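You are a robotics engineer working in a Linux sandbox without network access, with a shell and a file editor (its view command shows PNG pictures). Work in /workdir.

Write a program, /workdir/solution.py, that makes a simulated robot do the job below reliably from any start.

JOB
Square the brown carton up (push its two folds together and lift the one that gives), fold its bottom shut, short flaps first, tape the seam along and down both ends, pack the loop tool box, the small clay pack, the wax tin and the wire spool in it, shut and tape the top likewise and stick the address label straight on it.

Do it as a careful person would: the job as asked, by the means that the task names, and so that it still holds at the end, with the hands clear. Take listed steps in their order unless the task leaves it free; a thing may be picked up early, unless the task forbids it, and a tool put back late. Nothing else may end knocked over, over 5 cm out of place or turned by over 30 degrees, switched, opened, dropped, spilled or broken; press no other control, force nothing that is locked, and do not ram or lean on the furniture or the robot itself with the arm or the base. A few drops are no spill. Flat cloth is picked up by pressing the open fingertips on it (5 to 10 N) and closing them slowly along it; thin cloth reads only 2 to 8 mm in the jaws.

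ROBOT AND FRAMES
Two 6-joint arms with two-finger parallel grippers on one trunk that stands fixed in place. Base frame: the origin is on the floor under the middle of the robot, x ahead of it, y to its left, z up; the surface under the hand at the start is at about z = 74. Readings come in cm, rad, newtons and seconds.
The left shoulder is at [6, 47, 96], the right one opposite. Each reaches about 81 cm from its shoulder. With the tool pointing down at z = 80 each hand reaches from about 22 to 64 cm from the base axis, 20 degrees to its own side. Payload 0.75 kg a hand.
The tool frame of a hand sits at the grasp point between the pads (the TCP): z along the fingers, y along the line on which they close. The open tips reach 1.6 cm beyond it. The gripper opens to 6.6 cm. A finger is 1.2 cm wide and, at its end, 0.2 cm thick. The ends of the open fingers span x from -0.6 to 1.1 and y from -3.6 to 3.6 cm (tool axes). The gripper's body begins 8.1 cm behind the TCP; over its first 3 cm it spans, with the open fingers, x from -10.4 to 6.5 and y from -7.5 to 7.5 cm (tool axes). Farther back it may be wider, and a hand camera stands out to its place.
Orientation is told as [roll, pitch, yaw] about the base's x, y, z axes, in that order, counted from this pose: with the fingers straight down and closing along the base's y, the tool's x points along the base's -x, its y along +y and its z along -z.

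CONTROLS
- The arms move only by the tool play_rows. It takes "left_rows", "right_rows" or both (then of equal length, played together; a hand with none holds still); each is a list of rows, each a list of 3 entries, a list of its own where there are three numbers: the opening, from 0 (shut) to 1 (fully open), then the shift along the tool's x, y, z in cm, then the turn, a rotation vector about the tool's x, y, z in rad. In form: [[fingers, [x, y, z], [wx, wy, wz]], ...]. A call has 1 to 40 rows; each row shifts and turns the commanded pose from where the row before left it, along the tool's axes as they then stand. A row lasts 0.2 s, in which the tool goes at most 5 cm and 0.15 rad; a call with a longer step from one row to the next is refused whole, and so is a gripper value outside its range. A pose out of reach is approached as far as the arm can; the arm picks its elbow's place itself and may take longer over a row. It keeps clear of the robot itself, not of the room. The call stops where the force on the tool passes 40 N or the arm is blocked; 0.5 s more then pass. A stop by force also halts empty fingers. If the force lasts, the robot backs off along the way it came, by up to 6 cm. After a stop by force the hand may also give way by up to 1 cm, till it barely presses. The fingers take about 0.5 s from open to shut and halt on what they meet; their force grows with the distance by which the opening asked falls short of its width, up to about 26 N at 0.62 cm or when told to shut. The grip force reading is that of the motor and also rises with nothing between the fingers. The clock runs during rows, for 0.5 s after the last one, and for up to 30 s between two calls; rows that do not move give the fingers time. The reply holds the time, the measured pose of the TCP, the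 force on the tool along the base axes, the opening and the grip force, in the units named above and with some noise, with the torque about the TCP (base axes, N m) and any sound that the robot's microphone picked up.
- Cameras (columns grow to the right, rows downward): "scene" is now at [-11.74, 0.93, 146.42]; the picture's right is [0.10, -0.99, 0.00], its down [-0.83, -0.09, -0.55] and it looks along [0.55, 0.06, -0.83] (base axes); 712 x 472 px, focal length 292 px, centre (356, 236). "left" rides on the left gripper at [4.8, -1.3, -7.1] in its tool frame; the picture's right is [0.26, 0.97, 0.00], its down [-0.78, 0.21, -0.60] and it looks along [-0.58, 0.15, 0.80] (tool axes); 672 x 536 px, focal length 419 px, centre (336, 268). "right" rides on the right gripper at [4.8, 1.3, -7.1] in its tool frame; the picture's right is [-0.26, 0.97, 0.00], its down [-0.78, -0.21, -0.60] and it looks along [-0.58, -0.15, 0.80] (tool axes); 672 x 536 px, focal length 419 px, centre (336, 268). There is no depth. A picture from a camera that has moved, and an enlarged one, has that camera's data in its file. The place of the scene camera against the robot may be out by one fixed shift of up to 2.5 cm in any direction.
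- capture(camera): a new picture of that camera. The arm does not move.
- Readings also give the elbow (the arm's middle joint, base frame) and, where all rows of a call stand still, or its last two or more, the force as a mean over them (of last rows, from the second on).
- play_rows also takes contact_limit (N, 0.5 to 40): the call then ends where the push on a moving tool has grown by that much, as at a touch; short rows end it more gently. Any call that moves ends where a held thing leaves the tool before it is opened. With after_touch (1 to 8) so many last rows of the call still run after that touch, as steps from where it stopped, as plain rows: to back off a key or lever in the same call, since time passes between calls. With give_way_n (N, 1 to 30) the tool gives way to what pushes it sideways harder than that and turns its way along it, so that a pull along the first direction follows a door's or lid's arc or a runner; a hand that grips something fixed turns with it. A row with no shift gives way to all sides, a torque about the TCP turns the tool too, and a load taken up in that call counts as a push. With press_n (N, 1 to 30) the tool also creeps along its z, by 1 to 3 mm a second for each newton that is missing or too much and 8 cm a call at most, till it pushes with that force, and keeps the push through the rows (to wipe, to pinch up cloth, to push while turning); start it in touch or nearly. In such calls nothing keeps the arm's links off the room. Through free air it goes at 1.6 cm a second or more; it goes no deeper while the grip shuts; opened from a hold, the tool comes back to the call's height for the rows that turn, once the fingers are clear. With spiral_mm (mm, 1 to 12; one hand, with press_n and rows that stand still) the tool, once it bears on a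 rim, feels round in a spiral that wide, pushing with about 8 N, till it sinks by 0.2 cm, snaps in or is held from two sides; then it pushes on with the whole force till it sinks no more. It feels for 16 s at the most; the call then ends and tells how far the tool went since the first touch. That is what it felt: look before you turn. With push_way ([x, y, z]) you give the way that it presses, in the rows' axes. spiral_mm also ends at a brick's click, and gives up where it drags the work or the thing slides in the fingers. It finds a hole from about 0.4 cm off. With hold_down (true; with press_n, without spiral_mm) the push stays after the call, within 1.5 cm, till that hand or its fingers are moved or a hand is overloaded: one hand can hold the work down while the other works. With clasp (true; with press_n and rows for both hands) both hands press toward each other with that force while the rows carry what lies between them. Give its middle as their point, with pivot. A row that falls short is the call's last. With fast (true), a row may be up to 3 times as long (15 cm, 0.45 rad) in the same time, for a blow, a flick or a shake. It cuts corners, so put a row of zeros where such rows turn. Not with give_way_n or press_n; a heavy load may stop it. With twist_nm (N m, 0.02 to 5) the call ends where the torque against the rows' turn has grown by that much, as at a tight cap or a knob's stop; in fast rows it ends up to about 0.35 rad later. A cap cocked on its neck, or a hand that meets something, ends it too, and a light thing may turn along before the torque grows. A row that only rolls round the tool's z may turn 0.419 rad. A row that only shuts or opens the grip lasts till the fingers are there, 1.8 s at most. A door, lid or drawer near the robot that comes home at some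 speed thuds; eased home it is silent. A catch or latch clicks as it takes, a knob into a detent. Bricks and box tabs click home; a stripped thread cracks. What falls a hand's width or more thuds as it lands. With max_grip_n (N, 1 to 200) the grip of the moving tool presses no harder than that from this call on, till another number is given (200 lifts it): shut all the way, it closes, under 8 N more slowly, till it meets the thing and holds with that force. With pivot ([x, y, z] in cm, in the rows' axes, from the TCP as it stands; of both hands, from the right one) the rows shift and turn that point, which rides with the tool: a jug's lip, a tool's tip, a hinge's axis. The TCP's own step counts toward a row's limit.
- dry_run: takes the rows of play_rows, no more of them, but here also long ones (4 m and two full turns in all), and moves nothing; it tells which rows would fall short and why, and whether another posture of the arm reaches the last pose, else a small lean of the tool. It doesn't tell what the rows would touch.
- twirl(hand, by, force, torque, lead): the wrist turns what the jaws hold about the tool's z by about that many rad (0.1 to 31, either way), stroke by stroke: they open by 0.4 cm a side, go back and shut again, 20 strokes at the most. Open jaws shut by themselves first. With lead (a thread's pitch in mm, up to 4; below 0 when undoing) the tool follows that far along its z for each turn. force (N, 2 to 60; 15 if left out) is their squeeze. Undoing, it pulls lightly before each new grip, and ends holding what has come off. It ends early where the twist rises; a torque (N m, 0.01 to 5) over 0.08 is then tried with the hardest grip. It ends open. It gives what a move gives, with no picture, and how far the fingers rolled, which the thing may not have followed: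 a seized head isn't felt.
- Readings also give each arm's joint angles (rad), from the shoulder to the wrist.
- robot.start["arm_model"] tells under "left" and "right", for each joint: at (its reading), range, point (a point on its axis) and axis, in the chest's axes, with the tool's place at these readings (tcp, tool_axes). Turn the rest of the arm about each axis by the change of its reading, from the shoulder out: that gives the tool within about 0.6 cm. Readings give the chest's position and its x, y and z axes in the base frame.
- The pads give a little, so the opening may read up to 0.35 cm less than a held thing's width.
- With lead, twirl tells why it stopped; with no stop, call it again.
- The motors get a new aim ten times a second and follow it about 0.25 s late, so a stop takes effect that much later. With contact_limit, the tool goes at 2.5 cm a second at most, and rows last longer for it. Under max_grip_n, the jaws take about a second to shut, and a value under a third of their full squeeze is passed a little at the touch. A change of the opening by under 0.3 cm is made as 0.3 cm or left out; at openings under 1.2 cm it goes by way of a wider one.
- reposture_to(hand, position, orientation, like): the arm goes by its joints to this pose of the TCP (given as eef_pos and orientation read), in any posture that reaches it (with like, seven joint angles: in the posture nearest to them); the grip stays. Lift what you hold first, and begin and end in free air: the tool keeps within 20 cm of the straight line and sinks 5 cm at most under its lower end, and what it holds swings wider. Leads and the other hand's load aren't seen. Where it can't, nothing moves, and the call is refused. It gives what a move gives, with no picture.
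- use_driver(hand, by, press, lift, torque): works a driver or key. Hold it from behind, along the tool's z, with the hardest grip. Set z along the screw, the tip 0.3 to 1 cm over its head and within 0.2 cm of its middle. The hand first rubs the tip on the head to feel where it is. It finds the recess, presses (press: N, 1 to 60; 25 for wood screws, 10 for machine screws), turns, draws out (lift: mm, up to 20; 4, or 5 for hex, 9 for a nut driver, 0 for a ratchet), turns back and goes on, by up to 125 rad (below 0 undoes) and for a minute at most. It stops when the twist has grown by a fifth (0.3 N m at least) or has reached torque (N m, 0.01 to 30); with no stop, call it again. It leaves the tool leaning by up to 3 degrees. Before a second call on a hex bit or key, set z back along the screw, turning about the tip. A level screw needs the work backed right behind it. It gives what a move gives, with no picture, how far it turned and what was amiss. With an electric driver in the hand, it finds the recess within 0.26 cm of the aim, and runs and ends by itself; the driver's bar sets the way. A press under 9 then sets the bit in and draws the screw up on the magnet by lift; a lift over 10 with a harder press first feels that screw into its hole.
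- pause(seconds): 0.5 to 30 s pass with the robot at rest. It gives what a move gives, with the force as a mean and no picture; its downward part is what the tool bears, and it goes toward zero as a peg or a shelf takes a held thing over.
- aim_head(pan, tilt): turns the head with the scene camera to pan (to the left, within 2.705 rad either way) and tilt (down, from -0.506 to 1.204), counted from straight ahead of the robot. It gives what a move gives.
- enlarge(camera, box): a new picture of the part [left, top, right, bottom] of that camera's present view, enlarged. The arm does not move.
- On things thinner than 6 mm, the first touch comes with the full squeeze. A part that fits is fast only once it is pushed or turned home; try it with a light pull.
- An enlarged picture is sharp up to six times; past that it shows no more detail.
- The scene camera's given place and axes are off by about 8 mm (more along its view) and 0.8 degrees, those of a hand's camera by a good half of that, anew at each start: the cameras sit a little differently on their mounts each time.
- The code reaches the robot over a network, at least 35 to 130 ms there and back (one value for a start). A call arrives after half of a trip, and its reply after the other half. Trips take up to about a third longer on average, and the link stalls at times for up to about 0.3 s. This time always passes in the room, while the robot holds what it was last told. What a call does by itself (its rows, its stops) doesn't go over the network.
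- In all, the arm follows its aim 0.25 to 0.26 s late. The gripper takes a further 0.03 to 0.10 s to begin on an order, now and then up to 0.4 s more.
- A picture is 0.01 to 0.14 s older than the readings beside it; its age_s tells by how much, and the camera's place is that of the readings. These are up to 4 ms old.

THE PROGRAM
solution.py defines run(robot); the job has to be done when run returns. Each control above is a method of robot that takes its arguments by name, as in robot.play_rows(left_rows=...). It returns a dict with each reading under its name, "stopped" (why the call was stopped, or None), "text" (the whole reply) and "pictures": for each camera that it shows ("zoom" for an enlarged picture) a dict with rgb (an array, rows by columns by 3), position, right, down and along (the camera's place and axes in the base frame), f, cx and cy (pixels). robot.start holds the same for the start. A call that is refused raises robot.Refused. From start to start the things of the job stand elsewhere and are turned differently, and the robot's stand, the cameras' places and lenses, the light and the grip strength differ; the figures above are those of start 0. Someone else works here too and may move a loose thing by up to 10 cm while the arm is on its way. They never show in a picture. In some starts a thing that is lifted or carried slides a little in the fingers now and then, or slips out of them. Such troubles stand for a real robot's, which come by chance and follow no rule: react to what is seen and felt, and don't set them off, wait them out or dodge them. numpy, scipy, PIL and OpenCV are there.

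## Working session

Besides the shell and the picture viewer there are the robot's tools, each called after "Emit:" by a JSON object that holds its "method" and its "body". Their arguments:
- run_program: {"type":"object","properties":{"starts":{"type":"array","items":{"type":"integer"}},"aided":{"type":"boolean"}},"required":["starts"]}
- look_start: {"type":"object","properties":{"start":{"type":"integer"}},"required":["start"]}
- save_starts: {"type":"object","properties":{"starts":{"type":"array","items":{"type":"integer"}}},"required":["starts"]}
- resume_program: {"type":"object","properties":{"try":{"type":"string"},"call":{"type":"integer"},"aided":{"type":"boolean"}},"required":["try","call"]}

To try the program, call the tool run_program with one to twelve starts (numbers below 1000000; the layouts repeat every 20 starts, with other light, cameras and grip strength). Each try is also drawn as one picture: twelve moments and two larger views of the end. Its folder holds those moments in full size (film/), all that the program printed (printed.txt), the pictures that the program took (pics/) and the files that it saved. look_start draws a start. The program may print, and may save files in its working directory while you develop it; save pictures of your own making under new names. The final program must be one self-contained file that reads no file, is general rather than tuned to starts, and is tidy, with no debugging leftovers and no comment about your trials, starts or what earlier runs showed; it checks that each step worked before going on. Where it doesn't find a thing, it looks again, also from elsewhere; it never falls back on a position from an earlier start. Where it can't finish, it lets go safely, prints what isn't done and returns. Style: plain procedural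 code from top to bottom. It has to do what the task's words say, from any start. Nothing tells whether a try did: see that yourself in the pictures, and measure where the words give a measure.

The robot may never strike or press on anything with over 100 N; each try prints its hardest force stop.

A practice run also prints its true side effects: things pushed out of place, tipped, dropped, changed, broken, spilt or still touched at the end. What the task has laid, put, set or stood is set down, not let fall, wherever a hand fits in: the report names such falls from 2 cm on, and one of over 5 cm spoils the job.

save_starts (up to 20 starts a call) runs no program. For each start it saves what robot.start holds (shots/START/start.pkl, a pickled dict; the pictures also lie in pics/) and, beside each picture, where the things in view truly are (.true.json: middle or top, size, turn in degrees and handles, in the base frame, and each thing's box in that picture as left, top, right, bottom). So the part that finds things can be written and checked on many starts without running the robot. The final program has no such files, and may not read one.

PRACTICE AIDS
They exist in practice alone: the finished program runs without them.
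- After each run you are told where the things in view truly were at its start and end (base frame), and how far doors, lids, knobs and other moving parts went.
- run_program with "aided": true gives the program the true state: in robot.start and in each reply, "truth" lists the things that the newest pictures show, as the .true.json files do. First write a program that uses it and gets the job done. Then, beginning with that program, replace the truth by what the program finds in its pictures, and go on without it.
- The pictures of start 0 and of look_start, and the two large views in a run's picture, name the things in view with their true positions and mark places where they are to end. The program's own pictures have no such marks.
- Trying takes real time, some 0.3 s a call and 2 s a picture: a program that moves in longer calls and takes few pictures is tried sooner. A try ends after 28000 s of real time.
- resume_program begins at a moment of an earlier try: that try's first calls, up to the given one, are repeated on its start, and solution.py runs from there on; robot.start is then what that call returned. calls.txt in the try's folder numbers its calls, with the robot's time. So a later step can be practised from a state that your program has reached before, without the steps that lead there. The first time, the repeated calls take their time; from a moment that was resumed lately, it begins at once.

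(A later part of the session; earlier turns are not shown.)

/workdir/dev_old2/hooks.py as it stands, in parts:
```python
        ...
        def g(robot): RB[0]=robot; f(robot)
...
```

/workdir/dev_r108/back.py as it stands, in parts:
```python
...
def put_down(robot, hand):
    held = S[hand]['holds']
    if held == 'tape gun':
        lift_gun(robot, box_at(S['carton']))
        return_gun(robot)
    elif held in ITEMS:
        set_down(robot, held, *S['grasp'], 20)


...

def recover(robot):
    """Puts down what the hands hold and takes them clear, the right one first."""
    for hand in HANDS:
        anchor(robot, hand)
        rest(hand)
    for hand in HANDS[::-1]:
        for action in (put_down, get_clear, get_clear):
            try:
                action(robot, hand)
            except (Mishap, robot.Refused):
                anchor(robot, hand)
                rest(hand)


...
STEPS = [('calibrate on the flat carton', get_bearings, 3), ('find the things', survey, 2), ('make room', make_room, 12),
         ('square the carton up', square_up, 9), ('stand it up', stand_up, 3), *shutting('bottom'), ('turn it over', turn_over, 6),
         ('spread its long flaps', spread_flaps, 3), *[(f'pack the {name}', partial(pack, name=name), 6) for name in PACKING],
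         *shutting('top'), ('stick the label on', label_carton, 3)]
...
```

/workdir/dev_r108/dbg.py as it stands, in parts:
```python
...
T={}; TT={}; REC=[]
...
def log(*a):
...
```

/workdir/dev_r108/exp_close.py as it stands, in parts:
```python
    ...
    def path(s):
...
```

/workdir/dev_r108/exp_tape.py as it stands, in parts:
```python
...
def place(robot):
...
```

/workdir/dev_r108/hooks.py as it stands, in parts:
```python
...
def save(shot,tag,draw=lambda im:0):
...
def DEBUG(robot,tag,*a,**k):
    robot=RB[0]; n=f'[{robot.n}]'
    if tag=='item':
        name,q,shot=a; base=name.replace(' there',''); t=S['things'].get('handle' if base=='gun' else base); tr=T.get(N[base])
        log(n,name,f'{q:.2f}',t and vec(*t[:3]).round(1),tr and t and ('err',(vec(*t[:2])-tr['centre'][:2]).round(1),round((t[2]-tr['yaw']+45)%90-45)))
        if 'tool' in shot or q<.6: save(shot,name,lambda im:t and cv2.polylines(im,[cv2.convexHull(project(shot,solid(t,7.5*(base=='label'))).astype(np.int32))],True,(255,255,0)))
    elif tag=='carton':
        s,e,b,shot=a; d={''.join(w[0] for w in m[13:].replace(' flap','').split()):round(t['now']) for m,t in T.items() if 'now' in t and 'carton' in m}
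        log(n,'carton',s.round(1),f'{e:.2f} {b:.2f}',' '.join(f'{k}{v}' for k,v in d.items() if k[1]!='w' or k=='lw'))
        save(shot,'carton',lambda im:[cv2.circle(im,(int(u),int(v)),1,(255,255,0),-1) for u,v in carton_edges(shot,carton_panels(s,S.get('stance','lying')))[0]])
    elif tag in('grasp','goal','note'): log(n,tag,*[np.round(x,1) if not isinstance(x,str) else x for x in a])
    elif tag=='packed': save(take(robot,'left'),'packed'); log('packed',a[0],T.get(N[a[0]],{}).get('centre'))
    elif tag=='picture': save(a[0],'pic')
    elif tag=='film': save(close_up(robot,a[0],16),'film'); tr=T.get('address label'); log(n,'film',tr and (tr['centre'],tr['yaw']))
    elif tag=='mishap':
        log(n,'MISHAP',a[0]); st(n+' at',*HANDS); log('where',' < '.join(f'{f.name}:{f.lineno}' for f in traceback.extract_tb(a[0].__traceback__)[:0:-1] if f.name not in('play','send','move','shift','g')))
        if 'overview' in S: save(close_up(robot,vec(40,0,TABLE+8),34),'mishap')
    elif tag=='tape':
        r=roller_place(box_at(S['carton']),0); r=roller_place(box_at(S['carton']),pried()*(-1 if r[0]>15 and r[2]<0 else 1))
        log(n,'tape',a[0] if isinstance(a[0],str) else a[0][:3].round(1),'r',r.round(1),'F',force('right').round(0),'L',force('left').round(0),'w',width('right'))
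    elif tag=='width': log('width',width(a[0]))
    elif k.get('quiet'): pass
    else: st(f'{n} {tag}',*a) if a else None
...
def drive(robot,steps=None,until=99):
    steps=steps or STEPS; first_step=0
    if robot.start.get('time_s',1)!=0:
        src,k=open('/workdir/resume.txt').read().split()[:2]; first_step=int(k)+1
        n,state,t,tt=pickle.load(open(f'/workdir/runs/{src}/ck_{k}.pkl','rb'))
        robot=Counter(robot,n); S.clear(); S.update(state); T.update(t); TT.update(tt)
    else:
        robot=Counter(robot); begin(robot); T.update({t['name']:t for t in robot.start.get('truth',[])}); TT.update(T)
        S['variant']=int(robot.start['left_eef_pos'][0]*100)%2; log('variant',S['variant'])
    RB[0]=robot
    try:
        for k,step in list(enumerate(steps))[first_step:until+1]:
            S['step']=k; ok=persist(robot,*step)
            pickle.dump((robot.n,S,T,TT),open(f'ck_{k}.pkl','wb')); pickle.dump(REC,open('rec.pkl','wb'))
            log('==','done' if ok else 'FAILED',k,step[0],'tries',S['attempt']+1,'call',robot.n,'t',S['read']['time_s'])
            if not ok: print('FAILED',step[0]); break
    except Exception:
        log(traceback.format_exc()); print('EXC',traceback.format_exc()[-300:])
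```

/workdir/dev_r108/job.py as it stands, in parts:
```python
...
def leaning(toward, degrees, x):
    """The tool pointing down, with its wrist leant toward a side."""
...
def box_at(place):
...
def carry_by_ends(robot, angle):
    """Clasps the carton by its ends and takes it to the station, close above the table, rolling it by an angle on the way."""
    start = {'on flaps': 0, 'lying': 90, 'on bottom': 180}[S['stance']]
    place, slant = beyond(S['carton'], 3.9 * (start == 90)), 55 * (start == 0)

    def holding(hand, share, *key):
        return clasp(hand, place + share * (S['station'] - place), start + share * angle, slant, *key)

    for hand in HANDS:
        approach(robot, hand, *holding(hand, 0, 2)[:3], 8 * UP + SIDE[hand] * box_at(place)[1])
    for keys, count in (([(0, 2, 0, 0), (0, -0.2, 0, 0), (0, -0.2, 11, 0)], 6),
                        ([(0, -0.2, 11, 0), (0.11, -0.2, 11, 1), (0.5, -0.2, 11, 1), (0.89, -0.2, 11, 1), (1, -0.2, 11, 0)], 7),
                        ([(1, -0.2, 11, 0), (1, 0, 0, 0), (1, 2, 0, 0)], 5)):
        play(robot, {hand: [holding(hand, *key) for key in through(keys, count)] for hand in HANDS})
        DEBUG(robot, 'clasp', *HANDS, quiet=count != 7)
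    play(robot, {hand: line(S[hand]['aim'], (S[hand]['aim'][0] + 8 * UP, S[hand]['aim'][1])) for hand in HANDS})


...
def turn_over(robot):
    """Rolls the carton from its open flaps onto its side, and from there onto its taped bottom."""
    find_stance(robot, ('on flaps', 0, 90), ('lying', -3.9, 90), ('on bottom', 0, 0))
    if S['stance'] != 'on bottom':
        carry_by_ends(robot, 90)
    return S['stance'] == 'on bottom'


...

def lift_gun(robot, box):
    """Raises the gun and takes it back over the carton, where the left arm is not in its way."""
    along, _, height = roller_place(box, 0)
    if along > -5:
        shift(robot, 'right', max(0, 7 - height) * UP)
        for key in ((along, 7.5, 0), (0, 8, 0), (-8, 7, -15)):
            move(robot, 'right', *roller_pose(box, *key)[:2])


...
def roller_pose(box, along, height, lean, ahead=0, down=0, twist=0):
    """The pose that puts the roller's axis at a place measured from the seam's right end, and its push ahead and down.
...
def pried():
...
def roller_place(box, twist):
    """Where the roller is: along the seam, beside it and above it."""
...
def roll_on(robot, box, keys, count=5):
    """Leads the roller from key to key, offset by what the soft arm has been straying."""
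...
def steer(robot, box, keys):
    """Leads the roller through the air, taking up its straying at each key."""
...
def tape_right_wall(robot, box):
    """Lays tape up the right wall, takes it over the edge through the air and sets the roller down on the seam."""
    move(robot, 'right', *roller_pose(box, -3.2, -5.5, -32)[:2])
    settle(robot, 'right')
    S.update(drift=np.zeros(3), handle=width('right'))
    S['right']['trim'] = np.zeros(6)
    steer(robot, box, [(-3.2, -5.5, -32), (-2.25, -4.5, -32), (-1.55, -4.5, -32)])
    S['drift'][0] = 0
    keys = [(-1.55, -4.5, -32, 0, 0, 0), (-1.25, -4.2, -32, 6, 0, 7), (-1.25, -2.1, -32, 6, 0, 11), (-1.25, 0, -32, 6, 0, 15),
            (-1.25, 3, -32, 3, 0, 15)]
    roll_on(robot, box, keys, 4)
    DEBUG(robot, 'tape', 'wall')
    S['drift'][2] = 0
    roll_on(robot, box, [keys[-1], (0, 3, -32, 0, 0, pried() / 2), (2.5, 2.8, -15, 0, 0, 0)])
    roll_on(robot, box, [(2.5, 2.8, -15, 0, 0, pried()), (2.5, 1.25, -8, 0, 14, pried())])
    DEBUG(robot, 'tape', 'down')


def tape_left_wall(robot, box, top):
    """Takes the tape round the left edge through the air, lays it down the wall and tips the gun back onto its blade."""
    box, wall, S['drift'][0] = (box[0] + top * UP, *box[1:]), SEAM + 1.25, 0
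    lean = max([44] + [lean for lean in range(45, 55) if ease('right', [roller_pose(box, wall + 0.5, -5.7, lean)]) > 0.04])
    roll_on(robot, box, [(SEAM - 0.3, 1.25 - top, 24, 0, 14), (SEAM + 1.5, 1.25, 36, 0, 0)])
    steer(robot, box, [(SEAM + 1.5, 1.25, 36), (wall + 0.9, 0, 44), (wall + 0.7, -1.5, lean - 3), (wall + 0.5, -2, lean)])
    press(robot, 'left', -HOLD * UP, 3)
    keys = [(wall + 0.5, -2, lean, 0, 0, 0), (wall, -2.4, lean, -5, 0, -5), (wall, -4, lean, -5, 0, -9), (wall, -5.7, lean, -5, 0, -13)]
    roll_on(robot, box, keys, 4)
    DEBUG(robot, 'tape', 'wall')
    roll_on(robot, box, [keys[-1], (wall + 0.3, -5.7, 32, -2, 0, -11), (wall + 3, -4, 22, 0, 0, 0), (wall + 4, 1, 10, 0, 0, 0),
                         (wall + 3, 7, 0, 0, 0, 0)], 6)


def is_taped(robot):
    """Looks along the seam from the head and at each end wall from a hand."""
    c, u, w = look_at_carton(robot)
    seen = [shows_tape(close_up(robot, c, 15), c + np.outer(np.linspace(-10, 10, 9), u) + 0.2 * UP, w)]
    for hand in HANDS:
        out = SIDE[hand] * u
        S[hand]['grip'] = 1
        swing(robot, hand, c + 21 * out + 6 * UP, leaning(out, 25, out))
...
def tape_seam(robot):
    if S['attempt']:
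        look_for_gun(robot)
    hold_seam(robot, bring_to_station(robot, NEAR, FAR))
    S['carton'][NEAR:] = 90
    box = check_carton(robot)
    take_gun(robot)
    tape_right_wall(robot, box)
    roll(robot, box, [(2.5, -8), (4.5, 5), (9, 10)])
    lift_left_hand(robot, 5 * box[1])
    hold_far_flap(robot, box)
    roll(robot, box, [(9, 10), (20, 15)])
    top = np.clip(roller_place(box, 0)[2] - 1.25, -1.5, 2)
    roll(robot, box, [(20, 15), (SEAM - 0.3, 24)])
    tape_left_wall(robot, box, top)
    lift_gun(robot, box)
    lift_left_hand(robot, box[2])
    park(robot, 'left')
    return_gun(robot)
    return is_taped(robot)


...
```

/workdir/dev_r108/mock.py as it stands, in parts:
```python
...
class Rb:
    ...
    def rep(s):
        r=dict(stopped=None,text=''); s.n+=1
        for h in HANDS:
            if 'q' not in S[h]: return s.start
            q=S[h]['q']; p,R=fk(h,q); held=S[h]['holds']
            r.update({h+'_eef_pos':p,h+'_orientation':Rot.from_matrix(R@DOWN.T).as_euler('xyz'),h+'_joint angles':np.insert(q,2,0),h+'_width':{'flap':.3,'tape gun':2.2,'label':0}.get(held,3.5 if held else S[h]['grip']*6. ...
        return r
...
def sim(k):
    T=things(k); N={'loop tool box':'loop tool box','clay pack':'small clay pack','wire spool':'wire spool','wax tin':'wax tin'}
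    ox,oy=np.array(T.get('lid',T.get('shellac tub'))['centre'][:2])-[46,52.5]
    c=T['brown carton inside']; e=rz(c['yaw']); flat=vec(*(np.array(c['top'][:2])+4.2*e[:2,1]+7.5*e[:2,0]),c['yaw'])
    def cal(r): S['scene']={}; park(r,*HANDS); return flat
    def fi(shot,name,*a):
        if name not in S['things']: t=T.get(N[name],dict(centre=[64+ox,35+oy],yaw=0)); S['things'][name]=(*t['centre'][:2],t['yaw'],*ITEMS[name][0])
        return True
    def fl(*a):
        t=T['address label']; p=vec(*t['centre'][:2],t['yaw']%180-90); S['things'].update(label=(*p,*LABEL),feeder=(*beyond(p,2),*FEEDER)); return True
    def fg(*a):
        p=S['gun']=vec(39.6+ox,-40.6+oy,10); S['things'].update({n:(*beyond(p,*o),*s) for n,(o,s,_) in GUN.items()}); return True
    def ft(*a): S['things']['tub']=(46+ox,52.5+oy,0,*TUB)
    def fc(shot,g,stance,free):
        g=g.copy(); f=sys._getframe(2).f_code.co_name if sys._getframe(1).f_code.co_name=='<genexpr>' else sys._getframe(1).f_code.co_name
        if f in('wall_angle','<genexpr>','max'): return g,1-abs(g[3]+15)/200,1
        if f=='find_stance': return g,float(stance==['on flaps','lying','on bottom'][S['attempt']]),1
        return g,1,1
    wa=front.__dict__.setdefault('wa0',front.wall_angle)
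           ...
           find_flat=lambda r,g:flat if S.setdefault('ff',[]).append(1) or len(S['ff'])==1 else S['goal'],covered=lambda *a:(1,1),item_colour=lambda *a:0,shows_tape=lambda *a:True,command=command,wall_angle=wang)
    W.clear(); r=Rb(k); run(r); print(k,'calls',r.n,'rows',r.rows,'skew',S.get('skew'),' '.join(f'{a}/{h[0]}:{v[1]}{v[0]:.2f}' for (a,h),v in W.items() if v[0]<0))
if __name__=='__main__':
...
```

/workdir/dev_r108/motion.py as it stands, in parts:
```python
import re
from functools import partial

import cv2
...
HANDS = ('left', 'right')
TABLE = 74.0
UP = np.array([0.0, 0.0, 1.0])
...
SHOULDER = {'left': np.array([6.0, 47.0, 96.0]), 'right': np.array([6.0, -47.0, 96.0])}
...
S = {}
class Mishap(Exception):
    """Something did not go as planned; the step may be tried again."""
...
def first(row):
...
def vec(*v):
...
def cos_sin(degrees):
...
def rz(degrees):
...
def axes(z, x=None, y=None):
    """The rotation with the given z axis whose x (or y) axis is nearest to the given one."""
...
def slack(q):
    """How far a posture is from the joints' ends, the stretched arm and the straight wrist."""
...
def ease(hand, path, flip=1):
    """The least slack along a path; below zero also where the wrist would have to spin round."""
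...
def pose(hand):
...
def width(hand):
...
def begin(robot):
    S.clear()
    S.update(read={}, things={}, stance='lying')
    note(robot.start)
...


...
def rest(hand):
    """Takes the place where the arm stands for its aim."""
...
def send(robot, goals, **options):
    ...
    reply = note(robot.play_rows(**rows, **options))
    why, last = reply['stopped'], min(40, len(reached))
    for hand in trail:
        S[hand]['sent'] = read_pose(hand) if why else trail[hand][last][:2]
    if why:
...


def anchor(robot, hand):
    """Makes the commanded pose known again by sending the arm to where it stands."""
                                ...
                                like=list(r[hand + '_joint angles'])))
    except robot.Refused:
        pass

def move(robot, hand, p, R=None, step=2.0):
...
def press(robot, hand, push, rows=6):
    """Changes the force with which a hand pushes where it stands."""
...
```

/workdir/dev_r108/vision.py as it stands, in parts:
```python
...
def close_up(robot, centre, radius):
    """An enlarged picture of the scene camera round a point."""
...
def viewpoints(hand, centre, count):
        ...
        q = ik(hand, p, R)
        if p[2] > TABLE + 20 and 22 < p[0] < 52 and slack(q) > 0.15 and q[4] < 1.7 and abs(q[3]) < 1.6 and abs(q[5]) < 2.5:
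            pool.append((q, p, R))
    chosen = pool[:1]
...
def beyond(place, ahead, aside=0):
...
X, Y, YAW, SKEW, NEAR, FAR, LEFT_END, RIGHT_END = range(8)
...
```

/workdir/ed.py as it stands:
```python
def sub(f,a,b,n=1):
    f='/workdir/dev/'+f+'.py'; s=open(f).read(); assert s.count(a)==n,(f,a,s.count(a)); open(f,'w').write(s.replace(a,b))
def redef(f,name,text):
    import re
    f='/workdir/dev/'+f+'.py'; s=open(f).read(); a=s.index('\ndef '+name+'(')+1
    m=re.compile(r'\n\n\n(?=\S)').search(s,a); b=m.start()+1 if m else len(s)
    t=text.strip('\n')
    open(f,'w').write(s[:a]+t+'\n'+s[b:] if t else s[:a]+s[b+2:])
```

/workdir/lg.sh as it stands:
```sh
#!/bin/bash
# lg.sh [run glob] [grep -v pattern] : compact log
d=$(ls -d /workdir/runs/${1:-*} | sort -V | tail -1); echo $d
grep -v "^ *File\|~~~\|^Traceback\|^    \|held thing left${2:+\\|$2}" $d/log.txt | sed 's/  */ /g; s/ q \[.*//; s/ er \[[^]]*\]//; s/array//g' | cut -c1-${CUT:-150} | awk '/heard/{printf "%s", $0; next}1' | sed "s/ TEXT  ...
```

View /workdir/v/a.png

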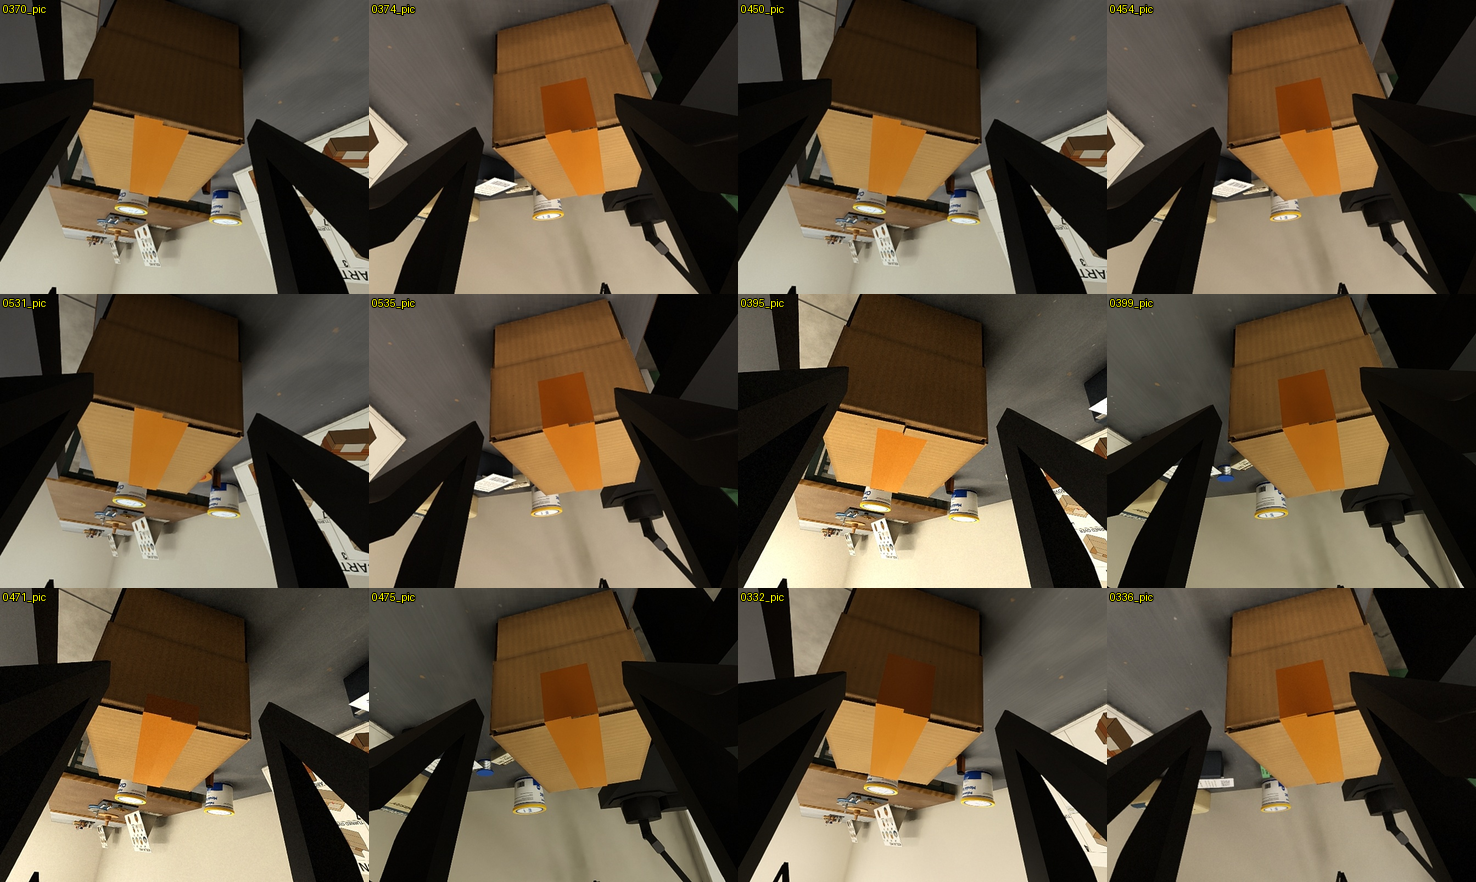

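```bash
cd /workdir
cat > /tmp/e.py <<'EOF'
from ed import *
sub('motion',"S.update(read={}, things={}, stance='lying')","S.update(read={}, heard=[], things={}, stance='lying')")
sub('motion',"    why, last = reply['stopped'], min(40, len(reached))\n","    why, last = reply['stopped'], min(40, len(reached))\n    S['heard'] += re.findall(r'\\w+', ' '.join(re.findall(r'heard:(.*)', reply['text'])))\n")
sub('vision',"""        if p[2] > TABLE + 20 and 22 < p[0] < 52 and slack(q) > 0.15 and q[4] < 1.7 and abs(q[3]) < 1.6 and abs(q[5]) < 2.5:
""","""        free = p[2] > TABLE + 20 and 22 < p[0] < 52 and np.linalg.norm((p - SHOULDER[hand])[:2]) > 27
        if free and slack(q) > 0.15 and q[4] < 1.7 and abs(q[3]) < 1.6 and abs(q[5]) < 2.5:
""")
sub('vision',"            except robot.Refused:\n                rest(hand)","            except (Mishap, robot.Refused):\n                rest(hand)")
redef('job','clasp','''
def clasp(hand, place, rolled, slant, askew, gap, push=0, lift=0):
    """The pose of a hand on its end wall, for the carton rolled toward the robot by an angle from standing on its flaps.

    Both right fingertips bear on their wall and turn the carton; the left ones are a pivot."""
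    u, k, (cos, sin) = rz(place[2]) @ LEFT, SIDE[hand], cos_sin(rolled)
    opening, side = np.array([(sin, -cos), (cos, sin)]) @ [np.cross(u, UP), UP]
    middle = vec(*place[:2], TABLE + 8.7 * abs(cos) + 7.85 * sin + lift) - (3.7 if slant else 1.1) * opening + 2.8 * side
    x = -np.array(cos_sin(slant)) @ [opening, side]
    R = leaning(u, 48, -u) if hand == 'left' else axes(u - np.radians(askew) * side - 0.1 * x[2] * x, x=x)
    return *at(middle + k * (SEAM / 2 + gap + 0.55 * (k > 0)) * u, R), 1 if k < 0 else AJAR, -k * push * u
''')
sub('job',"""    place, slant = beyond(S['carton'], 3.9 * (start == 90)), 55 * (start == 0)

    def holding(hand, share, *key):
        return clasp(hand, place + share * (S['station'] - place), start + share * angle, slant, *key)
""","""    place, goal = beyond(S['carton'], 3.9 * (start == 90)), beyond(S['station'], 3 * (start + angle == 90))
    slant, askew = 55 * (start == 0), S['carton'][SKEW] * (-1 if start == 180 else 1)

    def holding(hand, share, *key):
        return clasp(hand, place + share * (goal - place), start + share * angle, slant, askew, *key)
""")
sub('job',"('lying', -3.9, 90)","('lying', -1, 90)")
redef('job','lift_gun','''
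def lift_gun(robot, box):
    """Raises the gun and takes it back over the carton, where the left arm is not in its way."""
    along, _, height = roller_place(box, 0)
    keys = [(SEAM + 4.2, -4, 22), (SEAM + 5.2, 1, 10), (SEAM + 4.2, 7, 0)] if along > SEAM - 3 and height < 0 else [(along, 7.5, 0)]
    for key in (keys + [(0, 8, 0), (-8, 7, -15)]) * int(along > -6):
        move(robot, 'right', *roller_pose(box, *key)[:2], step=1.5)
''')
sub('job',"""    roll_on(robot, box, [keys[-1], (0, 3, -32, 0, 0, pried() / 2), (2.5, 2.8, -15, 0, 0, 0)])
    roll_on(robot, box, [(2.5, 2.8, -15, 0, 0, pried()), (2.5, 1.25, -8, 0, 14, pried())])
""","""    roll_on(robot, box, [keys[-1], (0, 3, -32, 0, 0, pried() / 2), (2.5, 2.8, -12, 0, 0, 0), (2.5, 2.8, 7, 0, 0, 0)])
    roll_on(robot, box, [(2.5, 2.8, 7, 0, 0, pried()), (2.5, 1.25, 7, 0, 13, pried())])
""")
redef('job','roll','''
def roll(robot, box, start, end):
    """Rolls the pressed gun along the seam in short pieces that are steered by the readings."""
    stops = np.linspace(start, end, 1 + int(np.ceil((end - start) / 2.5)))
    for piece in zip(stops, stops[1:]):
        roll_on(robot, box, [(along, 1.25, 7, 0, 13, pried()) for along in piece])
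        error = vec(piece[1], 0) - roller_place(box, pried())[:2]
        S['drift'][:2] = np.clip(S['drift'][:2] + 0.6 * error, -1.5, 1.5)
        if error[0] > 3.5:
            raise Mishap('the roller has snagged')
    DEBUG(robot, 'tape', vec(end, 1.25, 7))
''')
redef('job','tape_left_wall','''
def tape_left_wall(robot, box, top):
    """Takes the tape round the left edge through the air, lays it down the wall and tips the gun back onto its blade."""
    box, wall, S['drift'][0] = (box[0] + top * UP, *box[1:]), SEAM + 1.25, 0
    lean = max([46] + [lean for lean in range(47, 55) if ease('right', [roller_pose(box, wall + 0.5, -5.7, lean)]) > 0.2])
    roll_on(robot, box, [(SEAM - 0.3, 1.25 - top, 7, 0, 13), (SEAM + 0.3, 1.6, 18, 0, 0), (SEAM + 1.5, 1.25, 36, 0, 0)])
    steer(robot, box, [(SEAM + 1.5, 1.25, 36), (wall + 0.9, 0, 44), (wall + 0.7, -1.5, lean - 3), (wall + 0.5, -2, lean)])
    press(robot, 'left', -HOLD * UP, 3)
    keys = [(wall + 0.5, -2, lean, 0, 0, 0), (wall, -2.4, lean, -5, 0, -5), (wall, -4, lean, -5, 0, -9), (wall, -5.7, lean, -5, 0, -13)]
    for aside, count in S.get('tries') or ((0, 4), (0, 2), (0.6, 3), (-1.2, 3)):
        S['drift'][1] += aside
        S['heard'].clear()
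        roll_on(robot, box, keys, count)
        DEBUG(robot, 'tape', 'wall')
        if 'rip' in S['heard']:
            break
        roll_on(robot, box, [keys[-1], (wall + 0.7, -5, lean - 2, 0, 0, 0), keys[0]], 6)
    else:
        return
    roll_on(robot, box, [keys[-1], (wall + 0.1, -5.7, lean - 6, -3, 0, -10), (wall + 0.3, -5.7, 32, -2, 0, -8)], 8)
''')
sub('job',"""    roll(robot, box, [(2.5, -8), (4.5, 5), (9, 10)])
""","""    roll(robot, box, 2.5, 9)
""")
sub('job',"roll(robot, box, [(9, 10), (20, 15)])","roll(robot, box, 9, 20)")
sub('job',"roll(robot, box, [(20, 15), (SEAM - 0.3, 24)])","roll(robot, box, 20, SEAM - 0.3)")
redef('back','recover','''
def recover(robot):
    """Puts down what the hands hold and takes them clear, the right one first."""
    for hand, action in product(HANDS[::-1], (put_down, get_clear)):
        for _ in range(3):
            for each in HANDS:
                anchor(robot, each)
                rest(each)
            with suppress(Mishap, robot.Refused):
                action(robot, hand)
                break
''')
sub('motion',"from functools import partial\n","from contextlib import suppress\nfrom functools import partial\nfrom itertools import product\n")
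sub('hooks',"""'w',width('right'))
""","""'w',width('right'),S['read']['right_grasp_force'])
        if S.get('film'):
            c,u,w=box_at(S['carton']); save(close_up(robot,c+r[0]*u-11*u+4*UP,16),'t'); g=T.get('red tape gun'); k=T.get('brown carton inside')
            if g and k: log('   true gun',(np.array([u,w,UP])@(vec(*g['centre'])-c)+vec(11.35,0,0)).round(1),g['yaw'],'carton',(np.array([u,w,UP])@(vec(*k['top'])-c)).round(1),k['yaw'],'roll',(np.array([u,w,UP])@(pose('right')[0]+pose('right')[1]@ROLL-c)+vec(11.35,0,0)).round(1))
""")
sub('hooks',"S.clear(); S.update(state);","S.clear(); S.update(state,heard=[]);")
EOF
PYTHONPATH=/workdir python3 /tmp/e.py; sed -i "s/r=dict(stopped=None,text='')/r=dict(stopped=None,text='heard: rip')/" dev/mock.py; sed -i 's/for (a,h),v in W.items() if v\[0\]<0)/for (a,h),v in W.items() if v[0]<.08)/' dev/mock.py; python3 dev/mock.py "[2,6]" 2>&1 | cut -c1-400; grep "done 6" runs/108_start27/log.txt; ./lg.sh 108_start23 | grep -B8 -A3 "MISHAP the carton is" | cut -c1-140
echo "108_start27 6" > resume.txt; cat > solution.py <<'EOF'
import sys; sys.path.insert(0,'/workdir/dev')
from hooks import *
def tape(r): S['film']=1; return tape_seam(r)
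def run(robot): drive(robot,STEPS[:7]+[('tape',tape,1)]+STEPS[8:9])
EOF
```

```text
The carton is packed, taped and labelled.
2 calls 445 rows 4326 skew -15 tape_right_wall/r:lo30.02
The carton is packed, taped and labelled.
6 calls 445 rows 4306 skew 0 press_long_flaps/l:hi50.06
== done 6 fold the bottom's long flaps tries 1 call 297 t 634.6
width 0.27
[179] carton [ 36.3 -12.5 16.5 -1.2 0. 0. 0. 0. ] 0.54 0.93 rb0 fb0
== done 4 stand it up tries 1 call 179 t 379.2
[182] carton [ 36.3 -12.5 16.7 -1.4 0.5 0. -0.5 0.5] 0.55 0.93 rb0 fb0
width 0.24
width 0.24
[205] nip 6 r tip [ 30.6 -20.1 88.8] e [0.1 1. 1.3] F [-2. 9. 27.] w 4.37
[212] carton [ 33.7 -9.7 9.7 -1.7 -11.2 -11.2 -0.5 150. ] 0.44 0.91 rb151 fb-11 rt0 ft0 bb-11 bt0 lw87
[212] MISHAP the carton is not as it should be
[212] at l tip [ 24.9 55.1 108.1] e [ 0.1 0.1 -0.3] F [4. 2. 3.] w 3.32
[212] at r tip [ 30.5 -21.6 88.8] e [-0.1 -0. 0.9] F [2. 3. 0.] w 1.43
where check_carton:123 < fold_short_flaps:200
```

```bash
cd /workdir && cat solution.py && cat resume.txt && wc -l dev/*.py && cat dev/hooks.py
```

```text
import sys; sys.path.insert(0,'/workdir/dev')
from hooks import *
def tape(r): S['film']=1; return tape_seam(r)
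def run(robot): drive(robot,STEPS[:7]+[('tape',tape,1)]+STEPS[8:9])
108_start27 6
   216 dev/back.py
     9 dev/base0.py
    35 dev/dbg.py
   102 dev/exp_close.py
    49 dev/exp_gun1.py
    33 dev/exp_sq1.py
    56 dev/exp_stand.py
    87 dev/exp_tape.py
    68 dev/exp_tape1.py
    51 dev/exp_tape2.py
    47 dev/fake.py
    63 dev/fitflat.py
    43 dev/fitjoint.py
    22 dev/fitk.py
   373 dev/front.py
    54 dev/hooks.py
   527 dev/job.py
    41 dev/kin.py
    34 dev/layouts.py
    34 dev/lib0.py
    70 dev/mock.py
   332 dev/motion.py
   161 dev/motion_old.py
   190 dev/see2.py
    20 dev/t1.py
    28 dev/t2.py
    16 dev/t3.py
    17 dev/tfit.py
    21 dev/tools.py
    12 dev/tthings.py
   515 dev/vision.py
  3326 total
from dbg import *
import vision,job,front,back
from back import *
N={'loop tool box':'loop tool box','clay pack':'small clay pack','wire spool':'wire spool','wax tin':'wax tin','label':'address label','gun':'red tape gun'}
RB=[None]
def save(shot,tag,draw=lambda im:0):
    name=f'{RB[0].n:04d}_{tag}'.replace(' ','')
    keep({k:v for k,v in shot.items() if k!='colours'},name); im=shot['rgb'][:,:,::-1].copy(); draw(im)
    os.makedirs('o',exist_ok=True); cv2.imwrite(f'o/{name}.jpg',im)
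def DEBUG(robot,tag,*a,**k):
    robot=RB[0]; n=f'[{robot.n}]'
    if tag=='item':
        name,q,shot=a; base=name.replace(' there',''); t=S['things'].get('handle' if base=='gun' else base); tr=T.get(N[base])
        log(n,name,f'{q:.2f}',t and vec(*t[:3]).round(1),tr and t and ('err',(vec(*t[:2])-tr['centre'][:2]).round(1),round((t[2]-tr['yaw']+45)%90-45)))
        if 'tool' in shot or q<.6: save(shot,name,lambda im:t and cv2.polylines(im,[cv2.convexHull(project(shot,solid(t,7.5*(base=='label'))).astype(np.int32))],True,(255,255,0)))
    elif tag=='carton':
        s,e,b,shot=a; d={''.join(w[0] for w in m[13:].replace(' flap','').split()):round(t['now']) for m,t in T.items() if 'now' in t and 'carton' in m}
        log(n,'carton',s.round(1),f'{e:.2f} {b:.2f}',' '.join(f'{k}{v}' for k,v in d.items() if k[1]!='w' or k=='lw'))
        save(shot,'carton',lambda im:[cv2.circle(im,(int(u),int(v)),1,(255,255,0),-1) for u,v in carton_edges(shot,carton_panels(s,S.get('stance','lying')))[0]])
    elif tag in('grasp','goal','note'): log(n,tag,*[np.round(x,1) if not isinstance(x,str) else x for x in a])
    elif tag=='packed': save(take(robot,'left'),'packed'); log('packed',a[0],T.get(N[a[0]],{}).get('centre'))
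    elif tag=='picture': save(a[0],'pic')
    elif tag=='film': save(close_up(robot,a[0],16),'film'); tr=T.get('address label'); log(n,'film',tr and (tr['centre'],tr['yaw']))
    elif tag=='mishap':
        log(n,'MISHAP',a[0]); st(n+' at',*HANDS); log('where',' < '.join(f'{f.name}:{f.lineno}' for f in traceback.extract_tb(a[0].__traceback__)[:0:-1] if f.name not in('play','send','move','shift','g')))
        if 'overview' in S: save(close_up(robot,vec(40,0,TABLE+8),34),'mishap')
    elif tag=='tape':
        r=roller_place(box_at(S['carton']),0); r=roller_place(box_at(S['carton']),pried()*(-1 if r[0]>15 and r[2]<0 else 1))
        log(n,'tape',a[0] if isinstance(a[0],str) else a[0][:3].round(1),'r',r.round(1),'F',force('right').round(0),'L',force('left').round(0),'w',width('right'),S['read']['right_grasp_force'])
        if S.get('film'):
            c,u,w=box_at(S['carton']); save(close_up(robot,c+r[0]*u-11*u+4*UP,16),'t'); g=T.get('red tape gun'); k=T.get('brown carton inside')
            if g and k: log('   true gun',(np.array([u,w,UP])@(vec(*g['centre'])-c)+vec(11.35,0,0)).round(1),g['yaw'],'carton',(np.array([u,w,UP])@(vec(*k['top'])-c)).round(1),k['yaw'],'roll',(np.array([u,w,UP])@(pose('right')[0]+pose('right')[1]@ROLL-c)+vec(11.35,0,0)).round(1))
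    elif tag=='width': log('width',width(a[0]))
    elif k.get('quiet'): pass
    else: st(f'{n} {tag}',*a) if a else None
vision.DEBUG=job.DEBUG=front.DEBUG=back.DEBUG=DEBUG
def drive(robot,steps=None,until=99):
    steps=steps or STEPS; first_step=0
    if robot.start.get('time_s',1)!=0:
        src,k=open('/workdir/resume.txt').read().split()[:2]; first_step=int(k)+1
        n,state,t,tt=pickle.load(open(f'/workdir/runs/{src}/ck_{k}.pkl','rb'))
        robot=Counter(robot,n); S.clear(); S.update(state,heard=[]); T.update(t); TT.update(tt)
    else:
        robot=Counter(robot); begin(robot); T.update({t['name']:t for t in robot.start.get('truth',[])}); TT.update(T)
        S['variant']=int(robot.start['left_eef_pos'][0]*100)%2; log('variant',S['variant'])
    RB[0]=robot
    try:
        for k,step in list(enumerate(steps))[first_step:until+1]:
            S['step']=k; ok=persist(robot,*step)
            pickle.dump((robot.n,S,T,TT),open(f'ck_{k}.pkl','wb')); pickle.dump(REC,open('rec.pkl','wb'))
            log('==','done' if ok else 'FAILED',k,step[0],'tries',S['attempt']+1,'call',robot.n,'t',S['read']['time_s'])
            if not ok: print('FAILED',step[0]); break
    except Exception:
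        log(traceback.format_exc()); print('EXC',traceback.format_exc()[-300:])
```

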